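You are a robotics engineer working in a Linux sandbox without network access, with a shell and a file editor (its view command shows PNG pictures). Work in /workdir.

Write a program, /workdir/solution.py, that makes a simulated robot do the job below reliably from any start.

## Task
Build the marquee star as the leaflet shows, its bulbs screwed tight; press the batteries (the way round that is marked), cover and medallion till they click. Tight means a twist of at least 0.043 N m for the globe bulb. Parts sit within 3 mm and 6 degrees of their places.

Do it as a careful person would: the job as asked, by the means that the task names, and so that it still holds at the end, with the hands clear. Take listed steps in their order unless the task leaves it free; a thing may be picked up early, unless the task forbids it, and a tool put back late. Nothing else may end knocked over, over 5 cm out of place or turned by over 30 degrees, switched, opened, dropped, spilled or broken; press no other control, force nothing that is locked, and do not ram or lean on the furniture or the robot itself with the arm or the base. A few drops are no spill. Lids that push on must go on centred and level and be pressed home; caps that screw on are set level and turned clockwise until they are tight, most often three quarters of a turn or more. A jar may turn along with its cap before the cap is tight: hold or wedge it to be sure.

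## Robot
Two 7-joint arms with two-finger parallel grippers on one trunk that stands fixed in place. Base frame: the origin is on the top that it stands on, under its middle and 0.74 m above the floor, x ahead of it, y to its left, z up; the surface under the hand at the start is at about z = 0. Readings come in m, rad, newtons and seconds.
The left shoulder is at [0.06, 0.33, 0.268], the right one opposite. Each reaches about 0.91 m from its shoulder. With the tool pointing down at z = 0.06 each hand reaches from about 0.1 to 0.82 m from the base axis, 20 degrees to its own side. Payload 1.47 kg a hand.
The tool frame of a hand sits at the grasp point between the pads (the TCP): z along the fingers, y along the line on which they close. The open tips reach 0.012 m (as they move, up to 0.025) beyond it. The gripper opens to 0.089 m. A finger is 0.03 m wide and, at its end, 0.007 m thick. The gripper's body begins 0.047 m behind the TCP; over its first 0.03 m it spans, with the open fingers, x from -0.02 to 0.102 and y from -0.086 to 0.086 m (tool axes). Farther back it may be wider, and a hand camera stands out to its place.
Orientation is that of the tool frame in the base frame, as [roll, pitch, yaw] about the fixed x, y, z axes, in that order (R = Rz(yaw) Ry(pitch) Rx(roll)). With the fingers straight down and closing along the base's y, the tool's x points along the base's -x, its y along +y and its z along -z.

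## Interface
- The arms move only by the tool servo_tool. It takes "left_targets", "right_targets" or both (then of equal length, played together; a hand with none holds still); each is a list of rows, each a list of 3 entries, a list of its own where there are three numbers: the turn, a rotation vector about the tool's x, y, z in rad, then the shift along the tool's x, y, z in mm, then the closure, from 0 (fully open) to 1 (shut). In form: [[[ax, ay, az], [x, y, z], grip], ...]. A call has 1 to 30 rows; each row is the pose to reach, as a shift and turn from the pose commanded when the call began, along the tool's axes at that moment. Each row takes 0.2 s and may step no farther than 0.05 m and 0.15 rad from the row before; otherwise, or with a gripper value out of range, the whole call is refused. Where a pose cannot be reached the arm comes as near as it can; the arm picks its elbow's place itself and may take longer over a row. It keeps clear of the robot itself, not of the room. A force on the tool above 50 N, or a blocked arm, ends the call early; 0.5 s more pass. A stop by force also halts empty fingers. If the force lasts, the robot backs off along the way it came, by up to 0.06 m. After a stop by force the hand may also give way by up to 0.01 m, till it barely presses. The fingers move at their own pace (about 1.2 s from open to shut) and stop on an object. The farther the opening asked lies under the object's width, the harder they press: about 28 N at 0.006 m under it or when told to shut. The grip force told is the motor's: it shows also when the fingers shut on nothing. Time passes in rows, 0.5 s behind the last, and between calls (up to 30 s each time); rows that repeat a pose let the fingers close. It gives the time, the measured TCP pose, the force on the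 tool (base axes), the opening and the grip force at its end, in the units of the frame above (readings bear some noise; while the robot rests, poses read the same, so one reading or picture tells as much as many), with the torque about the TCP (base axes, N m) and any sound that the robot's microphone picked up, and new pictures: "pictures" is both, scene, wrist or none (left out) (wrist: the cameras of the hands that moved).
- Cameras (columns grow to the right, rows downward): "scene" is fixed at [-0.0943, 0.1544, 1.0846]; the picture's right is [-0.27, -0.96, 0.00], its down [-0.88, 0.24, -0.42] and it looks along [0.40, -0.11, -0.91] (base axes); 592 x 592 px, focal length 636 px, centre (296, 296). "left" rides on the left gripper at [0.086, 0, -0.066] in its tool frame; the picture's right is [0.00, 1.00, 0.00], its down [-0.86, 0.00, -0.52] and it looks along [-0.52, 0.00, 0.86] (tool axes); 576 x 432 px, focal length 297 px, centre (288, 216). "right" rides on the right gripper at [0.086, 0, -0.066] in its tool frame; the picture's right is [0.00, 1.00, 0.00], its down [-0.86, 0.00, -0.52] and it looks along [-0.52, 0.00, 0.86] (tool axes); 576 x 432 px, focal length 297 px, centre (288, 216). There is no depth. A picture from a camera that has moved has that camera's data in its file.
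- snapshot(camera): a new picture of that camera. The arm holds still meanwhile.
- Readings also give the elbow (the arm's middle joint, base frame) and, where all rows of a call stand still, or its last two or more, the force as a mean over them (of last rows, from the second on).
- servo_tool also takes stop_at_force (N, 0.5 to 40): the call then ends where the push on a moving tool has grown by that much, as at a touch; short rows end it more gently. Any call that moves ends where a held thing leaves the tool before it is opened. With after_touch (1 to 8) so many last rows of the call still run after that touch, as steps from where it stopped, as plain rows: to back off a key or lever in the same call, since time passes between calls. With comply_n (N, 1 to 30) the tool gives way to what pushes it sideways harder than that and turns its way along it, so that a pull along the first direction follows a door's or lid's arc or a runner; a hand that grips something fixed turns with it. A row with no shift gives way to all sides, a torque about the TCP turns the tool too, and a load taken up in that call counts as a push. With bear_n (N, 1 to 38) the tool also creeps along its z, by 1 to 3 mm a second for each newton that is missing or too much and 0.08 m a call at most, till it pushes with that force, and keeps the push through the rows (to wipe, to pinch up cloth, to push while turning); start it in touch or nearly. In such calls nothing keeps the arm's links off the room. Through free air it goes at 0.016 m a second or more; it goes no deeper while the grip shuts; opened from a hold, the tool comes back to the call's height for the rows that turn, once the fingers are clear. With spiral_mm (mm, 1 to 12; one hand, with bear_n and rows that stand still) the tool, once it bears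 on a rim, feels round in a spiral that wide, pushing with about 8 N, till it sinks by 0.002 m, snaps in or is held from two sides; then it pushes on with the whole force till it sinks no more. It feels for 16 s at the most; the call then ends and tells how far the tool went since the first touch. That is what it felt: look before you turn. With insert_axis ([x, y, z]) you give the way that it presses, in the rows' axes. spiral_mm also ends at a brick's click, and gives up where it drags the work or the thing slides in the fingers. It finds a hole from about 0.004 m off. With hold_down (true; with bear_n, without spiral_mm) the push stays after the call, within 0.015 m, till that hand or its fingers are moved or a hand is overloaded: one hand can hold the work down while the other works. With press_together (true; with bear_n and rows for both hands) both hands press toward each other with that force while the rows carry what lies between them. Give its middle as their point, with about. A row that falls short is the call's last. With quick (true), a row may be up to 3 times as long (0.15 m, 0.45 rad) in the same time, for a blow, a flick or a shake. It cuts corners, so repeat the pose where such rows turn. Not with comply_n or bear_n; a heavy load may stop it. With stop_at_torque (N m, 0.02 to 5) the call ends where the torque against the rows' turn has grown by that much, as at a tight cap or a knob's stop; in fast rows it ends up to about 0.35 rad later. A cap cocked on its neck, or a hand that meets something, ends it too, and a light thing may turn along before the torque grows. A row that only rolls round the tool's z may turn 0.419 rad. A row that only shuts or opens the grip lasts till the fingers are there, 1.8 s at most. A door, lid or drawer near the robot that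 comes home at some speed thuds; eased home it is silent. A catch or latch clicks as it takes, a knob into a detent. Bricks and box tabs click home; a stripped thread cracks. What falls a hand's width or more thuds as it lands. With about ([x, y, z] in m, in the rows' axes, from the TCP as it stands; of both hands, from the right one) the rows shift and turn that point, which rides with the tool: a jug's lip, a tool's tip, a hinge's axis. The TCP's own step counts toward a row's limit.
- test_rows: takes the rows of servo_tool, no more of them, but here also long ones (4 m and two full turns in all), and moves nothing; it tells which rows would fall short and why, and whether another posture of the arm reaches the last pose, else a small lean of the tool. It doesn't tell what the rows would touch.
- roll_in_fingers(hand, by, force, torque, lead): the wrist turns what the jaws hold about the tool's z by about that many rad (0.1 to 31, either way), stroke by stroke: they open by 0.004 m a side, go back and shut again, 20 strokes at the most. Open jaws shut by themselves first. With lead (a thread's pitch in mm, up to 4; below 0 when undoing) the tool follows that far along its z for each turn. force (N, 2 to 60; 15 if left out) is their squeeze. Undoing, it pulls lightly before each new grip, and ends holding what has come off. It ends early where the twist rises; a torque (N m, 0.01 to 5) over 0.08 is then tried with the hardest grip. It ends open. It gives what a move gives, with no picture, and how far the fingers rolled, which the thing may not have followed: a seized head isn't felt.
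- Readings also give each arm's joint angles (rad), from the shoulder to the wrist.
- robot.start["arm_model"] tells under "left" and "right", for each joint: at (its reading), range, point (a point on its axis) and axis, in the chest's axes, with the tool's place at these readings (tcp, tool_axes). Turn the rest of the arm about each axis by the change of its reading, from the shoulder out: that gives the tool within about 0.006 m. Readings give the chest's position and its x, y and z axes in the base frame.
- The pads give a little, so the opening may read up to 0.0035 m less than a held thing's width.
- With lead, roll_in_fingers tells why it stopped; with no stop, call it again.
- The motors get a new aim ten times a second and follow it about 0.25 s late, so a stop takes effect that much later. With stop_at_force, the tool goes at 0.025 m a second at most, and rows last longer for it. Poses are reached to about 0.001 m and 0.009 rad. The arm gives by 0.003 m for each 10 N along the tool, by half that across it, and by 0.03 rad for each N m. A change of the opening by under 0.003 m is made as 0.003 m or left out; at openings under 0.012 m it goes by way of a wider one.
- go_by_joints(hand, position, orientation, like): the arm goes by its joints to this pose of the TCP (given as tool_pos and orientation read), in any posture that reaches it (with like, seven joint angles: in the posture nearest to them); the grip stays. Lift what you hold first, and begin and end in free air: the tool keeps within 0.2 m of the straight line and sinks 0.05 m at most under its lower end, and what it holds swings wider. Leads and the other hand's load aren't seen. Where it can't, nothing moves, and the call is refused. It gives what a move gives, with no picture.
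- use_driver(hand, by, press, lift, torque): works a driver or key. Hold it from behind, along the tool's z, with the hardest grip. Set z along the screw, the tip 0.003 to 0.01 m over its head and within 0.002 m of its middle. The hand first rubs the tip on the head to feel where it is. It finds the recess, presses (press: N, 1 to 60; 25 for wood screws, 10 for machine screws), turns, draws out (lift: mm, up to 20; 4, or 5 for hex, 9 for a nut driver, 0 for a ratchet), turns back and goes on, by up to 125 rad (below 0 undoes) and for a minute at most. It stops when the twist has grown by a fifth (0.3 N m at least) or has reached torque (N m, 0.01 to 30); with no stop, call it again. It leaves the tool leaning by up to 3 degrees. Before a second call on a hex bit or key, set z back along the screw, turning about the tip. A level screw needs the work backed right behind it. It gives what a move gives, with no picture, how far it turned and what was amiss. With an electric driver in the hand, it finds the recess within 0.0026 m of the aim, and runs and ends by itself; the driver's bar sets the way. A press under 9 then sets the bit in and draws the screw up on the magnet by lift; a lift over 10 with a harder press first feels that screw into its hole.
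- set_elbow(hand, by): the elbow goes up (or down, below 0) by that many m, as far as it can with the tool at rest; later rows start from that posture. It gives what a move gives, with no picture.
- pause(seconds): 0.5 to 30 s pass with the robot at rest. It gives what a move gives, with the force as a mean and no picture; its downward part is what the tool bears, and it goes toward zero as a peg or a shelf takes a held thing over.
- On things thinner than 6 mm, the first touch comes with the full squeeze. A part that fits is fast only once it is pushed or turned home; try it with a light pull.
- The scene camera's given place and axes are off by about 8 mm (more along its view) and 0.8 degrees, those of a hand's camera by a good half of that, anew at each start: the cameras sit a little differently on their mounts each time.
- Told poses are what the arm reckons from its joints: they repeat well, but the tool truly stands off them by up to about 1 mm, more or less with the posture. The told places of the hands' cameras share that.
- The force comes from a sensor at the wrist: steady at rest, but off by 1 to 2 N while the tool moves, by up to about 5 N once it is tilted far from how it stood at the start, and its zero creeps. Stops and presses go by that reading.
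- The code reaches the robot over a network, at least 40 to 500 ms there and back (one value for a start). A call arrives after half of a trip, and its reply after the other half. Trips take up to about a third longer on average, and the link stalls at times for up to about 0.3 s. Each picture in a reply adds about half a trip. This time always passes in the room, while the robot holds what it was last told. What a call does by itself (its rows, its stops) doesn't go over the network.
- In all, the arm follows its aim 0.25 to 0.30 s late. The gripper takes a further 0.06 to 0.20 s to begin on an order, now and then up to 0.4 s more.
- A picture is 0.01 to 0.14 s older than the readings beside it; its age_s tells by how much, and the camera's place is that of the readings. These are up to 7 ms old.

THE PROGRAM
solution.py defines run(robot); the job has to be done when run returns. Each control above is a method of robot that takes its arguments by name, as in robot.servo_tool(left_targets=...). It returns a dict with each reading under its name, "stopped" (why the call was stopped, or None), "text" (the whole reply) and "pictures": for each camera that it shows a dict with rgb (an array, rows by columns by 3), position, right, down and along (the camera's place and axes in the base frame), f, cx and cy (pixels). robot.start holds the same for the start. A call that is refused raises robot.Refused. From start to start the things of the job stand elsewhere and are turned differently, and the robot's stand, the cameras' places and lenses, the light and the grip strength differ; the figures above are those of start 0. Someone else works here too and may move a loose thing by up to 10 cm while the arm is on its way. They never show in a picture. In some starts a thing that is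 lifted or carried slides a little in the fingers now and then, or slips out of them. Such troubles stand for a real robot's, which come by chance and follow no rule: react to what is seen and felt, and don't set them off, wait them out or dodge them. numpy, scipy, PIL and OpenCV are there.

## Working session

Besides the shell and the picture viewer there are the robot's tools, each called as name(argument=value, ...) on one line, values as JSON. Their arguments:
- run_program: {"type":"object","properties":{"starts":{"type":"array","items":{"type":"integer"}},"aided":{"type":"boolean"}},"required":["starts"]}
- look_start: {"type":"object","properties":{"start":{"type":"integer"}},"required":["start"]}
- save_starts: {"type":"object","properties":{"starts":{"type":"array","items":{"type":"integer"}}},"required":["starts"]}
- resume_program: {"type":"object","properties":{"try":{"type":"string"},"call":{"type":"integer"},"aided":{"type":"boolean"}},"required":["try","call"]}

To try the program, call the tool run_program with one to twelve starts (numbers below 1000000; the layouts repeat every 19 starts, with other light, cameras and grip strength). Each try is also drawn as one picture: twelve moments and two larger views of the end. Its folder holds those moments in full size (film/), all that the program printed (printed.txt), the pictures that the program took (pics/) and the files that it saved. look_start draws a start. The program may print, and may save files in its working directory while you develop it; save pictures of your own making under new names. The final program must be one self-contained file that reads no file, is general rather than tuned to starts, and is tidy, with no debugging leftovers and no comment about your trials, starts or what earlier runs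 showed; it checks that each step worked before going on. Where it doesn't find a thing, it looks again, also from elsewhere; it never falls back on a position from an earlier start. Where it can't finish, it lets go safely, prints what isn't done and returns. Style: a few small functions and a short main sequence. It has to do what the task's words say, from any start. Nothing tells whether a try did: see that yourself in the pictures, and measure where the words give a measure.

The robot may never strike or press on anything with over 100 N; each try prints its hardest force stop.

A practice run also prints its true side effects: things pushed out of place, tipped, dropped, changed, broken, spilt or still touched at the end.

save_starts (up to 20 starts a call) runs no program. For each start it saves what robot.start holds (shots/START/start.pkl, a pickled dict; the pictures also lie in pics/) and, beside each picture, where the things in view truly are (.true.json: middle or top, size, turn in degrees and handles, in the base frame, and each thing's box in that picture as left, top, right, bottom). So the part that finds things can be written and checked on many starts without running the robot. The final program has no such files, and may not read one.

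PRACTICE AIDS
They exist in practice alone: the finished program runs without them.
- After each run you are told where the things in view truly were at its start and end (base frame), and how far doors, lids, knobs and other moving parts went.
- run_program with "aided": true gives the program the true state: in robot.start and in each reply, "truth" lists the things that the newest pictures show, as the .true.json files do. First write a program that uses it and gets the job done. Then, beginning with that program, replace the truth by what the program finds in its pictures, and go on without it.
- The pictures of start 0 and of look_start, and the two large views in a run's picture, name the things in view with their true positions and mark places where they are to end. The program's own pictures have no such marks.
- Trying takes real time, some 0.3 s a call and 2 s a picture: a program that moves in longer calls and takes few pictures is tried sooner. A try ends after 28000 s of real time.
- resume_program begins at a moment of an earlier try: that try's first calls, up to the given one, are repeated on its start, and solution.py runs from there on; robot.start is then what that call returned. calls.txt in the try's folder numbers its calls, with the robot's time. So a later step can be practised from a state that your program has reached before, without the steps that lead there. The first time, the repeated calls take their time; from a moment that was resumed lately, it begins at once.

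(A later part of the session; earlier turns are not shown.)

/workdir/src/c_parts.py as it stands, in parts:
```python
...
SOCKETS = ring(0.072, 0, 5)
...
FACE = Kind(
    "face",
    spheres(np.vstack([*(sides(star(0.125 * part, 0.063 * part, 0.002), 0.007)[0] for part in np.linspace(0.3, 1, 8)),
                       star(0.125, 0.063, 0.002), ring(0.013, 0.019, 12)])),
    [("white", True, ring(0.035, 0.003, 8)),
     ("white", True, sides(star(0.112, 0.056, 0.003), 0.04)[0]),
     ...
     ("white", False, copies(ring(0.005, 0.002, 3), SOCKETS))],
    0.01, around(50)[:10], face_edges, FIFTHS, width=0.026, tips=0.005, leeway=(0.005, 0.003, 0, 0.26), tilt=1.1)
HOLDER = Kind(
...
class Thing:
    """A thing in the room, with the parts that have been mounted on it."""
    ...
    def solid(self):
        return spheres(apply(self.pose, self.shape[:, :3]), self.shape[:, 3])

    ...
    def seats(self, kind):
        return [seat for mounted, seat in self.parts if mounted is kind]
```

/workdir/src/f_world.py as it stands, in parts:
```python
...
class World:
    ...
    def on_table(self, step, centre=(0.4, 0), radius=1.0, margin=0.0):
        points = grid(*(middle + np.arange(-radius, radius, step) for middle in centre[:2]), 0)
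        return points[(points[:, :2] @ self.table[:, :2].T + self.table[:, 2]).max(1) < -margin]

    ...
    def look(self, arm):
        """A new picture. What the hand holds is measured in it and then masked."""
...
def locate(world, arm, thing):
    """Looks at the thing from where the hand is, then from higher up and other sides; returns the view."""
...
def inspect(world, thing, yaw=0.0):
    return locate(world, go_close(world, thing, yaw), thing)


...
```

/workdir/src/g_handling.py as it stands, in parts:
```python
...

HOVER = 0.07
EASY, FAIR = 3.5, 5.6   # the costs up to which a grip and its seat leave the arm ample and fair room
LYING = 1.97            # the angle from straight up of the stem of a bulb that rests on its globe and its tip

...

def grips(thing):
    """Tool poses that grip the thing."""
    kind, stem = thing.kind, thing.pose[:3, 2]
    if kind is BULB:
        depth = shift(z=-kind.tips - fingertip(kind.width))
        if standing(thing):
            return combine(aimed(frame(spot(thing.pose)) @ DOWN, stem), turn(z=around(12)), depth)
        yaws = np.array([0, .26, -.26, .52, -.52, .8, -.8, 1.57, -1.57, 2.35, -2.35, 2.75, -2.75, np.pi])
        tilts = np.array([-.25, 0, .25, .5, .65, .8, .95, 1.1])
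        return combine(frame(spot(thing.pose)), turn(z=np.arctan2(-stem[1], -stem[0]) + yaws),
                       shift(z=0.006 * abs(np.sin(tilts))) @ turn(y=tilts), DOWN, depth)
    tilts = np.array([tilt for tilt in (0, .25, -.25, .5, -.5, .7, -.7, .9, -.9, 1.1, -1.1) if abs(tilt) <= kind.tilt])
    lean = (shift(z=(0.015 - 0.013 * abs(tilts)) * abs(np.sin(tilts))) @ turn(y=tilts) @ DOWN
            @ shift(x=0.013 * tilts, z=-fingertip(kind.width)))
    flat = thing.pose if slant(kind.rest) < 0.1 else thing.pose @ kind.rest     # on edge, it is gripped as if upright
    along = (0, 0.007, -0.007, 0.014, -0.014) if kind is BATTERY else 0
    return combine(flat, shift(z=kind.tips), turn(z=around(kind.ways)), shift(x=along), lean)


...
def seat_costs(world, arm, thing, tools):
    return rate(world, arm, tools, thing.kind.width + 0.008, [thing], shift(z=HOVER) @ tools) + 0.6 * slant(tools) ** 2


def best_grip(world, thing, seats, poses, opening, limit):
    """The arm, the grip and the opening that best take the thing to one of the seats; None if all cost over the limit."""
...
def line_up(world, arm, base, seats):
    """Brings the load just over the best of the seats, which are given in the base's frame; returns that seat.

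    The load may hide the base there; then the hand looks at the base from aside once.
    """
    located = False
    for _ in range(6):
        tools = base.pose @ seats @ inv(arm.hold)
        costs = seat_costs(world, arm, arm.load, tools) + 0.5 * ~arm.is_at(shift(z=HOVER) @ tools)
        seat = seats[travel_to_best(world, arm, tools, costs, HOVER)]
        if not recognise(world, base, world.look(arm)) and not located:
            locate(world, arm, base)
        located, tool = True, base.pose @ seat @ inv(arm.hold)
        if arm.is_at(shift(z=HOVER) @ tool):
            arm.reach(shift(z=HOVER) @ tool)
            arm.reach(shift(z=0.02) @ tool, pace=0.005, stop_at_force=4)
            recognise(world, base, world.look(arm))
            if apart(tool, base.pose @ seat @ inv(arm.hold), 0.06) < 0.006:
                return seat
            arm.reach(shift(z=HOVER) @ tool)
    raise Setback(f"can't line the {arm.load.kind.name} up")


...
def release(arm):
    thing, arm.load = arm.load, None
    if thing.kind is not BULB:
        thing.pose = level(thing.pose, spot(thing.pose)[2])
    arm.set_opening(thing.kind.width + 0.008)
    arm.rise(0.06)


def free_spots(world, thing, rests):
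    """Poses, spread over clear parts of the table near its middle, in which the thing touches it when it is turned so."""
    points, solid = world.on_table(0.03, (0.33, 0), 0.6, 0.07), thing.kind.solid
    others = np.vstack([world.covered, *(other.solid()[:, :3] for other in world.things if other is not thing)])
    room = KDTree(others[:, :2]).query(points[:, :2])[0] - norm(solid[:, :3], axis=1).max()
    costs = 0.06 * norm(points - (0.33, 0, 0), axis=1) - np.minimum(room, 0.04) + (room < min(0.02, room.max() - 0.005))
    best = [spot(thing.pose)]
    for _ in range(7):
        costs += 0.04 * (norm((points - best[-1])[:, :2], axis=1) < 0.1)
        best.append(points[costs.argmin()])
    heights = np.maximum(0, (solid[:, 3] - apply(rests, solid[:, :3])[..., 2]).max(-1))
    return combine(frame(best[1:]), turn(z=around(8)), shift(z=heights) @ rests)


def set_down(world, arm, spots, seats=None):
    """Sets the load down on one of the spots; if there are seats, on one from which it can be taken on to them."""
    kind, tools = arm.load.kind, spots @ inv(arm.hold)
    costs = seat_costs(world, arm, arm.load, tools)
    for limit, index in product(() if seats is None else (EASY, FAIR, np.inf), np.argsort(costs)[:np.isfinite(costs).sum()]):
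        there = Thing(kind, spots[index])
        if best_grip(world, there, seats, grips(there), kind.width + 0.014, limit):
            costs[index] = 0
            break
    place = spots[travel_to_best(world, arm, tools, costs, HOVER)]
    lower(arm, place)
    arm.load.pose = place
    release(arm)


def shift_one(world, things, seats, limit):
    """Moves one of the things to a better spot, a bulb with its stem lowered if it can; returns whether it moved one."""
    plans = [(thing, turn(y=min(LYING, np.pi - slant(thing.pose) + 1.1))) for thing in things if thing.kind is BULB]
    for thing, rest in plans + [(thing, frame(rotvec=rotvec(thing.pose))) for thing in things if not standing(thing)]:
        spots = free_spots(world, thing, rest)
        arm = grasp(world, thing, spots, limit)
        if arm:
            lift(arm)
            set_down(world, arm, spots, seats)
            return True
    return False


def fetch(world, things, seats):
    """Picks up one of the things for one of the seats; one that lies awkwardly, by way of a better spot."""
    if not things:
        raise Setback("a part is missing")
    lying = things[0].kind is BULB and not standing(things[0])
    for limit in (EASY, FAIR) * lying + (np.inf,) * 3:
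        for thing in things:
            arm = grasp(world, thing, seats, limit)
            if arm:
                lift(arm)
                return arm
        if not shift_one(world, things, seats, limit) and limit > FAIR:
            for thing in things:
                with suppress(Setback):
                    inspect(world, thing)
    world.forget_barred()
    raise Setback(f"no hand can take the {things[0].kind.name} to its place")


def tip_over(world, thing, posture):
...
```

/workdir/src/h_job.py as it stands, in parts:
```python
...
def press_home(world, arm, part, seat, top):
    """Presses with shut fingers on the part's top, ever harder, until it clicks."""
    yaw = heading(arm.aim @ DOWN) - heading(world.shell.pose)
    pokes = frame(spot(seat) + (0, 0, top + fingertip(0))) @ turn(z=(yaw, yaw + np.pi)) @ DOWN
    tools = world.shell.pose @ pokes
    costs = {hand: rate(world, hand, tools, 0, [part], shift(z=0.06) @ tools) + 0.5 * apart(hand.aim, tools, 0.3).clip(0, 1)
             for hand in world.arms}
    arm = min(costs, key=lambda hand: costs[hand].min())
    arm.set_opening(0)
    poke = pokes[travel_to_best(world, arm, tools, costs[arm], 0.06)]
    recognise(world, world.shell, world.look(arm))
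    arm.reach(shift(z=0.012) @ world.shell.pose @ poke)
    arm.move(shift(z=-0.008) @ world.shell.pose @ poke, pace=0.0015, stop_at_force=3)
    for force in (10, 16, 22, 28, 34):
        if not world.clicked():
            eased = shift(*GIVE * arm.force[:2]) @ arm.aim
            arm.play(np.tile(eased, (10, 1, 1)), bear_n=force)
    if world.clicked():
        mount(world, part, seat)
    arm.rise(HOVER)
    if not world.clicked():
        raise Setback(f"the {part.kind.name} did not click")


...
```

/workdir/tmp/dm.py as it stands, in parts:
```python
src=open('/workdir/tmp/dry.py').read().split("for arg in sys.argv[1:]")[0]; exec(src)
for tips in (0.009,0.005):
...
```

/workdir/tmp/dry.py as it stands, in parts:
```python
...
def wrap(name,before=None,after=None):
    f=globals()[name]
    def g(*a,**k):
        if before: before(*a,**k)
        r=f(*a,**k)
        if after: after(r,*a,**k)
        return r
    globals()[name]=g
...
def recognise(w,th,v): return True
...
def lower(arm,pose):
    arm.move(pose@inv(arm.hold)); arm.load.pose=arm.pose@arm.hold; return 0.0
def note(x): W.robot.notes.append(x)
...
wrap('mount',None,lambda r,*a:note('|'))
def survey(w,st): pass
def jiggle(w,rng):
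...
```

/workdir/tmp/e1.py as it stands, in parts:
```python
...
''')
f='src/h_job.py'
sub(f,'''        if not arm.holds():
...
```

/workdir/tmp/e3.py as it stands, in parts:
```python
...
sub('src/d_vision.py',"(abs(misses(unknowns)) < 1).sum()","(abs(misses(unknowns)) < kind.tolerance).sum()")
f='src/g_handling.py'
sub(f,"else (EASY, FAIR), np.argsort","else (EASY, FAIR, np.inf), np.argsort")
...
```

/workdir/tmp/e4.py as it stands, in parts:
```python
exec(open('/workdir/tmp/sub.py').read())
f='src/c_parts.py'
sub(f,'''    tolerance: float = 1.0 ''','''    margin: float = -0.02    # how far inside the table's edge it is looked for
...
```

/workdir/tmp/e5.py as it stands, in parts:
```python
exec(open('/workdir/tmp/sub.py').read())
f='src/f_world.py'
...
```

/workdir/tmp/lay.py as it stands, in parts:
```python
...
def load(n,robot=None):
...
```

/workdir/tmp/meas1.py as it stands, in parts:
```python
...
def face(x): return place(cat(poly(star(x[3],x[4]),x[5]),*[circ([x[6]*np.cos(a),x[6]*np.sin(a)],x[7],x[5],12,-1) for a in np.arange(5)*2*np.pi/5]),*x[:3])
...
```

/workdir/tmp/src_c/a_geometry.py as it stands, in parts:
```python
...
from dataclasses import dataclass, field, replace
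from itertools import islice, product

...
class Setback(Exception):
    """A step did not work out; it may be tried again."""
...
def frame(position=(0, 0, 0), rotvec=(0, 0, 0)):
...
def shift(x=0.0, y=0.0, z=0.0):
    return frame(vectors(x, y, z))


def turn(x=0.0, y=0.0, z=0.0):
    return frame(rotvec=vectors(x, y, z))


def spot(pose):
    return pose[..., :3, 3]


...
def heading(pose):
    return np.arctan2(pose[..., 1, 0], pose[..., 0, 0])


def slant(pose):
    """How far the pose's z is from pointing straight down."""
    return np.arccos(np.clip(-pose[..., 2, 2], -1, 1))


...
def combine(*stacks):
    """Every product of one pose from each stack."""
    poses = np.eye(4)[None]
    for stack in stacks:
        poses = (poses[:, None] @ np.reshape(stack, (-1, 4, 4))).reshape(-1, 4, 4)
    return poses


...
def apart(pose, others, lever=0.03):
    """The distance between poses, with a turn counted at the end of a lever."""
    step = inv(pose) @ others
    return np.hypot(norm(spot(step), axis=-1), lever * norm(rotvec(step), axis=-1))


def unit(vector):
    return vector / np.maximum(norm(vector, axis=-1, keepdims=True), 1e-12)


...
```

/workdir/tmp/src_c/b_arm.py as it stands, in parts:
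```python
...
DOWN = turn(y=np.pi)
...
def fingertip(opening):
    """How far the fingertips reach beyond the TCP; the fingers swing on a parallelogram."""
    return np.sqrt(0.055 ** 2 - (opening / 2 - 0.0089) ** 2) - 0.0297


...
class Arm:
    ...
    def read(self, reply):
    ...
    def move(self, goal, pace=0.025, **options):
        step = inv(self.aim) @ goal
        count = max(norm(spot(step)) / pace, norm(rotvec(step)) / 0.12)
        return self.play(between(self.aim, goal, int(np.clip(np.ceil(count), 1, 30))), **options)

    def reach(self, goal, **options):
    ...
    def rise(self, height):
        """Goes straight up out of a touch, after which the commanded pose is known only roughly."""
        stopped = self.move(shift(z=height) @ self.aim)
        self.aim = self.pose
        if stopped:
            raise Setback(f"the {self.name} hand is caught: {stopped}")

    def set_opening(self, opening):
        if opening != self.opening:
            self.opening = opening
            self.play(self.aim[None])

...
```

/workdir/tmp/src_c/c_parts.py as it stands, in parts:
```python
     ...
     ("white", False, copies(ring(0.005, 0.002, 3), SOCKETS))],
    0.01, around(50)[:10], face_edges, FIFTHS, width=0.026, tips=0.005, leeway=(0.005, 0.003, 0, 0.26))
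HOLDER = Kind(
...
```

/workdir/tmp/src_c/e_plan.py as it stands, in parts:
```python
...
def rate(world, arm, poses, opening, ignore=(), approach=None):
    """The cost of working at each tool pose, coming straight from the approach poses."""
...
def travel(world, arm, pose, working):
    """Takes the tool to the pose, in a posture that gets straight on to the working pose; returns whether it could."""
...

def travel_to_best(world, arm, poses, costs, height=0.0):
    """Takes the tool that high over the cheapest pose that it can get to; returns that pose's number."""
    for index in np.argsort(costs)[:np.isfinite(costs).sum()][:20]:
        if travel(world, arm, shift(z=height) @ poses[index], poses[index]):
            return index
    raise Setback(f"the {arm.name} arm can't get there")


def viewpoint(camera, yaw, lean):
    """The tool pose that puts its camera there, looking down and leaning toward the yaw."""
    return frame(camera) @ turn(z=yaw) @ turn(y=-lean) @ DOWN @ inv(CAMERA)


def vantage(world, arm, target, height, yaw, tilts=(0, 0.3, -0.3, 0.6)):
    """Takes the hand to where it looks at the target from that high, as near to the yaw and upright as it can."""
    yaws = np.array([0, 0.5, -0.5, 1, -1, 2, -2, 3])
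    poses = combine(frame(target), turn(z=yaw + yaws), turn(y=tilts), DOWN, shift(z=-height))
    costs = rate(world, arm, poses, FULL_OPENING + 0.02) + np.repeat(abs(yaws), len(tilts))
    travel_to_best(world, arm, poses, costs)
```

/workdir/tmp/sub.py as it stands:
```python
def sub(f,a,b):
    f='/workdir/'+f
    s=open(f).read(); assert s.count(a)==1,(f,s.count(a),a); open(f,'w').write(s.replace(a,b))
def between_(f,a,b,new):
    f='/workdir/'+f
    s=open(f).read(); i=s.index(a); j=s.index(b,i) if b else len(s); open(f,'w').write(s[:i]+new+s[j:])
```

View /workdir/runs/026_start117/film.png

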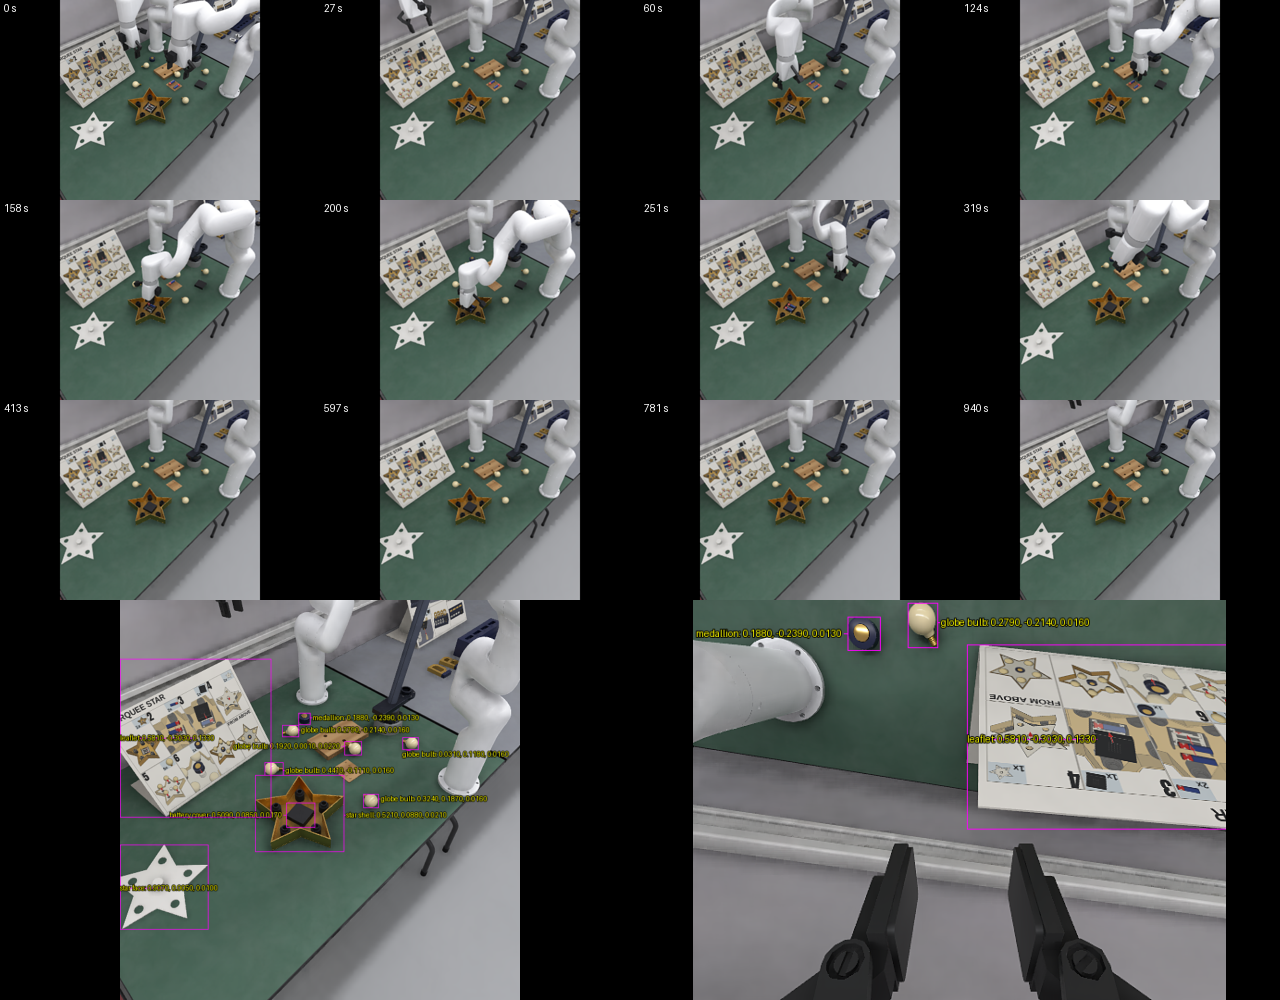

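```bash
cd /workdir && grep -n "travel_to_best" src/*.py && cat > tmp/e6.py <<'E'
exec(open('/workdir/tmp/sub.py').read())
sub('src/a_geometry.py',"from itertools import islice, product","from itertools import chain, islice, product") if 0 else None
f='src/c_parts.py'
sub(f,"leeway=(0.005, 0.003, 0, 0.26), tilt=1.1)","leeway=(0.005, 0.003, 0, 0.26))")
f='src/e_plan.py'
between_(f,"def travel_to_best(","def viewpoint",'''def cheapest(costs):
    return np.argsort(costs)[:np.isfinite(costs).sum()]


def travel_to_first(world, arm, poses, order, height=0.0):
    """Takes the tool that high over the first pose, in that order, that it can get to; returns that pose's number."""
    for index in islice(order, 20):
        if travel(world, arm, shift(z=height) @ poses[index], poses[index]):
            return index
    raise Setback(f"the {arm.name} arm can't get there")


''')
sub(f,"travel_to_best(world, arm, poses, costs)","travel_to_first(world, arm, poses, cheapest(costs))")
f='src/g_handling.py'
sub(f,"HOVER = 0.07\n","HOVER = 0.07\nMIDDLE = np.array([0.33, 0, 0])     # where both hands work best\n")
sub(f,"travel_to_best(world, arm, tools, costs, HOVER)]\n        if not","travel_to_first(world, arm, tools, cheapest(costs), HOVER)]\n        if not")
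sub(f,'''def grips(thing):
''','''def leaning(tilts, opening):
    """Tool poses, leaning back toward x by those angles, with the lowest part of the fingertips at the origin."""
    return (shift(z=(0.015 - 0.013 * abs(tilts)) * abs(np.sin(tilts))) @ turn(y=tilts) @ DOWN
            @ shift(x=0.013 * tilts, z=-fingertip(opening)))


def grips(thing):
''')
between_(f,"    lean = (shift(z=(0.015","    flat = ","")
sub(f,"shift(x=along), lean)","shift(x=along), leaning(tilts, kind.width))")
sub(f,"world.on_table(0.03, (0.33, 0), 0.6, 0.07)","world.on_table(0.03, MIDDLE, 0.6, 0.07)")
sub(f,'''    costs = 0.06 * norm(points - (0.33, 0, 0), axis=1) - np.minimum(room, 0.04) + (room < min(0.02, room.max() - 0.005))
''','''    costs = 0.06 * norm(points - MIDDLE, axis=1) - np.minimum(room, 0.04) + (room < min(0.02, room.max() - 0.005))
    costs += 0.02 * (points[:, 0] < 0.13)
''')
between_(f,"def set_down(","def shift_one",'''def handy_first(world, kind, spots, order, seats):
    """The spots' numbers in that order, after those of a few from which a thing can be taken on to the seats."""
    def is_handy(there, limit):
        return best_grip(world, there, seats, grips(there), kind.width + 0.014, limit)

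    limits = (EASY, FAIR, np.inf) if len(seats) else ()
    yield from islice((index for limit, index in product(limits, order) if is_handy(Thing(kind, spots[index]), limit)), 8)
    yield from order


def set_down(world, arm, spots, seats=()):
    """Sets the load down on one of the spots; if it can, on one from which it can be taken on to the seats."""
    tools = spots @ inv(arm.hold)
    order = handy_first(world, arm.load.kind, spots, cheapest(seat_costs(world, arm, arm.load, tools)), seats)
    place = spots[travel_to_first(world, arm, tools, order, HOVER)]
    lower(arm, place)
    arm.load.pose = place
    release(arm)


def touch(world, base, pokes, part):
    """Brings shut fingers down until they touch, at the best of the poses in the base's frame; returns the arm."""
    tools = base.pose @ pokes
    costs = {arm: rate(world, arm, tools, 0, [part], shift(z=0.06) @ tools) + 0.5 * apart(arm.aim, tools, 0.3).clip(0, 1)
             for arm in world.arms}
    arm = min(costs, key=lambda hand: costs[hand].min())
    arm.set_opening(0)
    poke = pokes[travel_to_first(world, arm, tools, cheapest(costs[arm]), 0.06)]
    recognise(world, base, world.look(arm))
    arm.reach(shift(z=0.012) @ base.pose @ poke)
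    arm.move(shift(z=-0.008) @ base.pose @ poke, pace=0.0015, stop_at_force=3)
    return arm


def draw_in(world, face):
    """Hooks a fingertip into one of the face's holes and draws it nearer, if nothing lies in its way."""
    pull = 0.05 * unit(MIDDLE - spot(face.pose))
    others = np.vstack([thing.solid() for thing in world.things if thing is not face])
    if (cdist(face.solid()[:, :3] + pull, others[:, :3]) - others[:, 3]).min() > 0.015:
        yaws = np.arctan2(pull[1], pull[0]) - heading(face.pose) + np.linspace(-0.6, 0.6, 9)
        hooks = combine(frame(SOCKETS), shift(z=0.004), turn(z=yaws), leaning(np.array([0.7, 0.85, 1.0]), 0))
        arm = touch(world, face, hooks, face)
        arm.move(frame(pull) @ arm.aim, pace=0.004, stop_at_force=8)
        arm.rise(HOVER)
        locate(world, arm, face)


''')
sub(f,'''                    inspect(world, thing)
''','''                    inspect(world, thing)
                with suppress(Setback):
                    if thing.kind is FACE:
                        draw_in(world, thing)
''') if 0 else None
sub(f,'''                    inspect(world, thing)
''','''                    (draw_in if thing.kind is FACE else inspect)(world, thing)
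''')
f='src/h_job.py'
between_(f,"    pokes = frame(spot(seat)","    for force in",'''    pokes = frame(spot(seat) + (0, 0, top + fingertip(0))) @ turn(z=(yaw, yaw + np.pi)) @ DOWN
    arm = touch(world, world.shell, pokes, part)
''')
E
python tmp/e6.py; awk 'length>130{print FILENAME": "FNR}' src/*.py; grep -n travel_to_best src/*.py tmp/dry.py dev/*.py
python - <<'E'
s=open('/workdir/tmp/dry.py').read()
s=s.replace("def survey(w,st): pass","""def _di(r,w,f):
    a=[a for a in w.arms if a.opening==0 and norm(spot(a.pose)-spot(f.pose))<.3]
    note('DRAW%s'%[(x.name[0],round(np.degrees(slant(x.pose)))) for x in a]); f.pose=frame(0.045*unit(MIDDLE-spot(f.pose)))@f.pose
wrap('draw_in',None,_di)
def survey(w,st): pass""")
open('/workdir/tmp/dry.py','w').write(s)
E
export OMP_NUM_THREADS=1 OPENBLAS_NUM_THREADS=1
(FAR=1 timeout 500 python tmp/dry.py $(for i in $(seq 1 12); do echo 3:$i; done) > tmp/o0.txt 2>&1; FLIP=m2 timeout 400 python tmp/dry.py $(for i in $(seq 0 18); do echo $i:1; done) >> tmp/o0.txt 2>&1 ) & FLIP=c2 timeout 550 python tmp/dry.py $(for i in $(seq 0 18); do echo $i:1; done) > tmp/o5.txt 2>&1; wait; cat tmp/o0.txt tmp/o5.txt | cut -c1-200
```

```text
src/e_plan.py:173:def travel_to_best(world, arm, poses, costs, height=0.0):
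src/e_plan.py:191:    travel_to_best(world, arm, poses, costs)
src/g_handling.py:133:        seat = seats[travel_to_best(world, arm, tools, costs, HOVER)]
src/g_handling.py:218:    place = spots[travel_to_best(world, arm, tools, costs, HOVER)]
src/h_job.py:39:    poke = pokes[travel_to_best(world, arm, tools, costs[arm], 0.06)]
3:1 OK 5s 29 [925.1 -27.] SHIFTinf DRAW[('r', 40)] SHIFTinf DRAW[('r', 40)] FAr29[1.8+0.9] >29 | 
3:2 OK 3s 22 [916.1 -71.] SHIFTinf DRAW[('r', 40)] FAr40[1.5+1.4] >40 | 
3:3 OK 3s 16 [898.1 -97.] SHIFTinf DRAW[] FAr29[1.4+0.9] >29 | 
3:4 OK 3s 26 [895.1  42.] SHIFTinf DRAW[('l', 40)] FAl40[1.3+1.3] >40 | 
3:5 OK 3s 26 [910.1  23.] SHIFTinf DRAW[('l', 40)] FAl40[1.8+1.3] >40 | 
3:6 OK 6s 31 [925.1 -23.] SHIFTinf DRAW[('r', 49)] SHIFTinf DRAW[('r', 40)] FAl40[1.3+1.3] >40 | 
3:7 OK 6s 30 [922.1  -7.] SHIFTinf DRAW[('l', 40)] SHIFTinf DRAW[('l', 40)] FAl40[1.2+1.3] >40 | 
3:8 OK 3s 22 [920.1 -60.] SHIFTinf DRAW[('r', 40)] FAr40[1.8+1.4] >40 | 
3:9 OK 3s 26 [904.1  32.] SHIFTinf DRAW[('l', 40)] FAl40[1.4+1.3] >40 | 
3:10 OK 3s 26 [893.1  44.] SHIFTinf DRAW[('l', 40)] FAl40[1.2+1.3] >40 | 
3:11 OK 3s 16 [903.1 -92.] SHIFTinf DRAW[] FAr40[1.3+1.4] >40 | 
3:12 OK 3s 22 [915.1 -73.] SHIFTinf DRAW[('r', 40)] FAr40[1.4+1.4] >40 | 
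0:1 OK 8s 55 [458.1  50.1 -19.] MEl52[1.3+1.2] >38 @51,-9 MEr38[1.1+1.8] >52 @27,3 MEl0[0.0+0.8] >0 | 
1:1 OK 9s 60 [ 340.1 -547.1 -108.] MEr52[1.3+1.3] >38 @42,30 MEl38[1.0+1.8] >52 @27,0 MEl0[0.0+0.9] >0 | 
2:1 OK 9s 56 [ 83.1 -82.1  91.] MEr52[1.3+1.2] >38 @45,-24 MEr27[1.5+2.6] >63 @54,-9 MEr0[0.1+0.9] >0 | 
3:1 OK 9s 55 [ 112.1 -208.1 -168.] MEl52[1.4+1.2] >38 @24,27 MEr38[1.3+1.8] >52 @36,-6 MEr0[0.0+0.9] >0 | 
4:1 OK 8s 58 [ 122.1 -128.1 -128.] MEl52[1.3+1.2] >38 @39,18 MEl38[1.0+1.8] >52 @30,3 MEl0[0.0+2.8] >0 | 
5:1 OK 8s 57 [ 151.1   39.1 -155.] MEl52[1.3+1.2] >38 @33,45 MEl38[1.0+1.8] >52 @42,12 MEr0[0.1+0.9] >0 | 
6:1 OK 8s 50 [476.1 -47.1  61.] MEr52[1.4+1.2] >38 @24,-21 MEr38[1.2+1.8] >52 @45,-27 MEr0[0.0+0.9] >0 | 
7:1 OK 9s 56 [487.1 -85.1  37.] MEr52[1.3+1.2] >38 @51,-21 MEr27[0.6+2.5] >63 @18,-15 MEl0[0.1+0.8] >0 | 
8:1 OK 9s 61 [ 123.1  188.1 -180.] MEr52[1.5+1.2] >38 @42,-33 MEl27[0.8+2.5] >63 @30,33 MEr0[0.3+0.9] >0 | 
9:1 OK 8s 52 [ 475.1 -232.1  -72.] MEr52[1.4+1.2] >38 @33,-42 MEr27[0.8+2.6] >63 @15,-9 MEl0[0.0+0.8] >0 | 
10:1 OK 10s 52 [251.1  22.1 -51.] MEr52[1.4+1.2] >38 @48,-30 MEr27[1.3+2.5] >63 @33,-33 MEr0[0.3+0.8] >0 | 
11:1 OK 8s 55 [276.1  95.1  41.] MEl52[1.5+1.2] >38 @45,-21 MEr38[1.1+1.8] >52 @51,-30 MEr0[0.0+0.9] >0 | 
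12:1 OK 8s 58 [152.1 -28.1 148.] MEl52[1.4+1.2] >38 @42,33 MEl27[1.9+2.6] >63 @24,30 MEr0[0.2+0.8] >0 | 
13:1 OK 8s 59 [218.1 -72.1  10.] MEr52[1.3+1.2] >38 @33,-27 MEr27[2.2+2.5] >63 @45,0 MEr0[0.1+0.9] >0 | 
14:1 OK 8s 55 [327.1  73.1 -64.] MEl52[1.3+1.2] >38 @21,-15 MEr27[0.9+2.4] >63 @15,-6 MEr14[0.2+0.4] >14 | 
15:1 OK 10s 53 [267.1  85.1 143.] MEr52[1.7+1.2] >38 @39,-24 MEr27[1.1+2.5] >63 @15,-9 MEl0[0.0+1.3] >0 | 
16:1 OK 9s 56 [ 191.1 -104.1 -142.] MEr52[1.3+1.2] >38 @54,-24 MEr27[0.6+2.5] >63 @33,-27 MEl0[0.2+1.0] >0 | 
17:1 OK 9s 55 [ 260.1 -305.1   68.] MEr63[1.8+0.7] >27 @45,-30 MEr27[0.6+2.5] >63 @18,-12 MEl0[0.1+0.8] >0 | 
18:1 OK 8s 54 [322.1 -25.1  41.] MEr52[1.4+1.2] >38 @51,-36 MEr27[1.5+2.5] >63 @30,-36 MEr14[0.2+0.3] >14 | 
0:1 FAIL no hand can take the cover to its place [('cover', [0.0, 180.0, 0.0, 0.0, 0.0, 180.0])] 53s 25 [304.1  33.1 -19.] COr29[2.1+2.5] NT2.1+2.5 >61 @0,18 NT0.8+1.8 NT1.9+1.4 SHIFTinf NT1.3+0.6 SHI
1:1 OK 5s 57 [ 237.1 -504.1  167.] COr52[1.4+1.2] >38 @60,-60 COr27[0.8+2.5] >63 @39,3 COl0[0.0+0.1] >0 | 
2:1 OK 5s 52 [190.1 -67.1  91.] COr29[0.5+2.4] >61 @51,-24 COr27[1.3+2.6] >63 @42,-30 COr0[0.0+0.2] >0 | 
3:1 OK 5s 57 [348.1 168.1  22.] COl29[0.8+2.3] >61 @33,30 COl61[1.7+0.7] >29 @45,27 COl0[0.0+0.1] >0 | 
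4:1 OK 5s 59 [ 178.1 -163.1 -128.] COl52[1.5+1.0] >38 @39,21 COl61[1.7+0.8] >29 @51,36 COl14[0.3+0.5] >14 | 
5:1 OK 17s 55 [101.1 149.1  29.] COr52[3.3+1.0] NT3.3+1.0 >38 @60,-21 COr27[0.6+2.7] >63 @15,9 COr0[0.3+0.2] >0 | 
6:1 OK 12s 56 [174.1 239.1 173.] COr52*[1.9+1.3] >38 @45,36 COl61[1.7+0.8] >29 @21,33 COr14[0.5+0.4] >14 | 
7:1 OK 5s 55 [145.1  78.1  19.] COr52[1.4+1.2] >38 @57,-18 COr61[1.7+0.7] >29 @15,-15 COl0[0.1+0.1] >0 | 
8:1 OK 5s 60 [  95.1 -108.1  -61.] COl52[2.6+1.0] >38 @9,51 COl38[0.8+1.8] >52 @15,6 COr29[0.6+1.0] >29 | 
9:1 OK 4s 53 [443.1 -55.1  13.] COl29[1.2+2.3] >61 @24,57 COl61[1.7+0.8] >29 @45,21 COl0[0.0+0.0] >0 | 
10:1 OK 20s 58 [ 210.1 -215.1   35.] COl52[1.5+1.0] NT1.5+1.0 >38 @51,-30 COr27[1.5+2.6] >63 @60,-9 COr0[0.1+0.1] >0 | 
11:1 OK 28s 66 [  70.1 -148.1   84.] SHIFTinf COl14[0.8+0.3] >14 @42,39 COl52[1.4+1.0] NT1.4+1.0 >38 @45,57 COl38[0.9+1.8] >52 @42,39 COl0[0.0+0.4] >0 | 
12:1 OK 4s 55 [ 431.1 -250.1  101.] COr52[1.3+1.1] >38 @60,-30 COr27[0.9+2.7] >63 @54,-18 COr0[0.1+0.1] >0 | 
13:1 OK 6s 61 [458.1 -64.1  10.] COl52[1.4+1.1] >38 @36,54 COl38[0.9+1.8] >52 @42,12 COr0[0.1+0.2] >0 | 
14:1 OK 11s 68 [204.1 206.1 -54.] SHIFTinf COr0[1.4+0.0] >0 @45,-27 COr52[1.3+1.0] >38 @48,-30 COr27[0.6+2.5] >63 @18,-12 COl0[0.1+0.0] >0 | 
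15:1 FAIL no hand can take the cover to its place [('cover', [-30.0, -180.0, 0.0, 0.0, 0.0, 180.0])] 60s 46 [125.1 136.1 -72.] SHIFTinf COr0*[1.0+0.0] >0 @39,-24 COr52[1.3+1.0] >38 @-3,-18 NT0.8+1.8 N
16:1 FAIL no hand can take the cover to its place [('cover', [30.0, 150.0, 0.0, 0.0, 0.0, 180.0])] 34s 22 [183.1 123.1 144.] COr52[1.3+1.0] >38 @3,15 NT0.9+1.9 NT2.4+0.7 NT2.7+0.7 SHIFTinf NT1.2+0.6 S
17:1 OK 4s 52 [ 199.1 -124.1   68.] COl52[1.5+1.0] >38 @15,57 COl61[1.6+0.8] >29 @21,-27 COl0[0.5+0.0] >0 | 
18:1 OK 3s 59 [269.1 -15.1  41.] COl29[0.6+2.4] IK? >61 @6,51 IK? COl61[1.8+0.8] >29 @54,42 COl0[0.1+0.0] >0 | 
```

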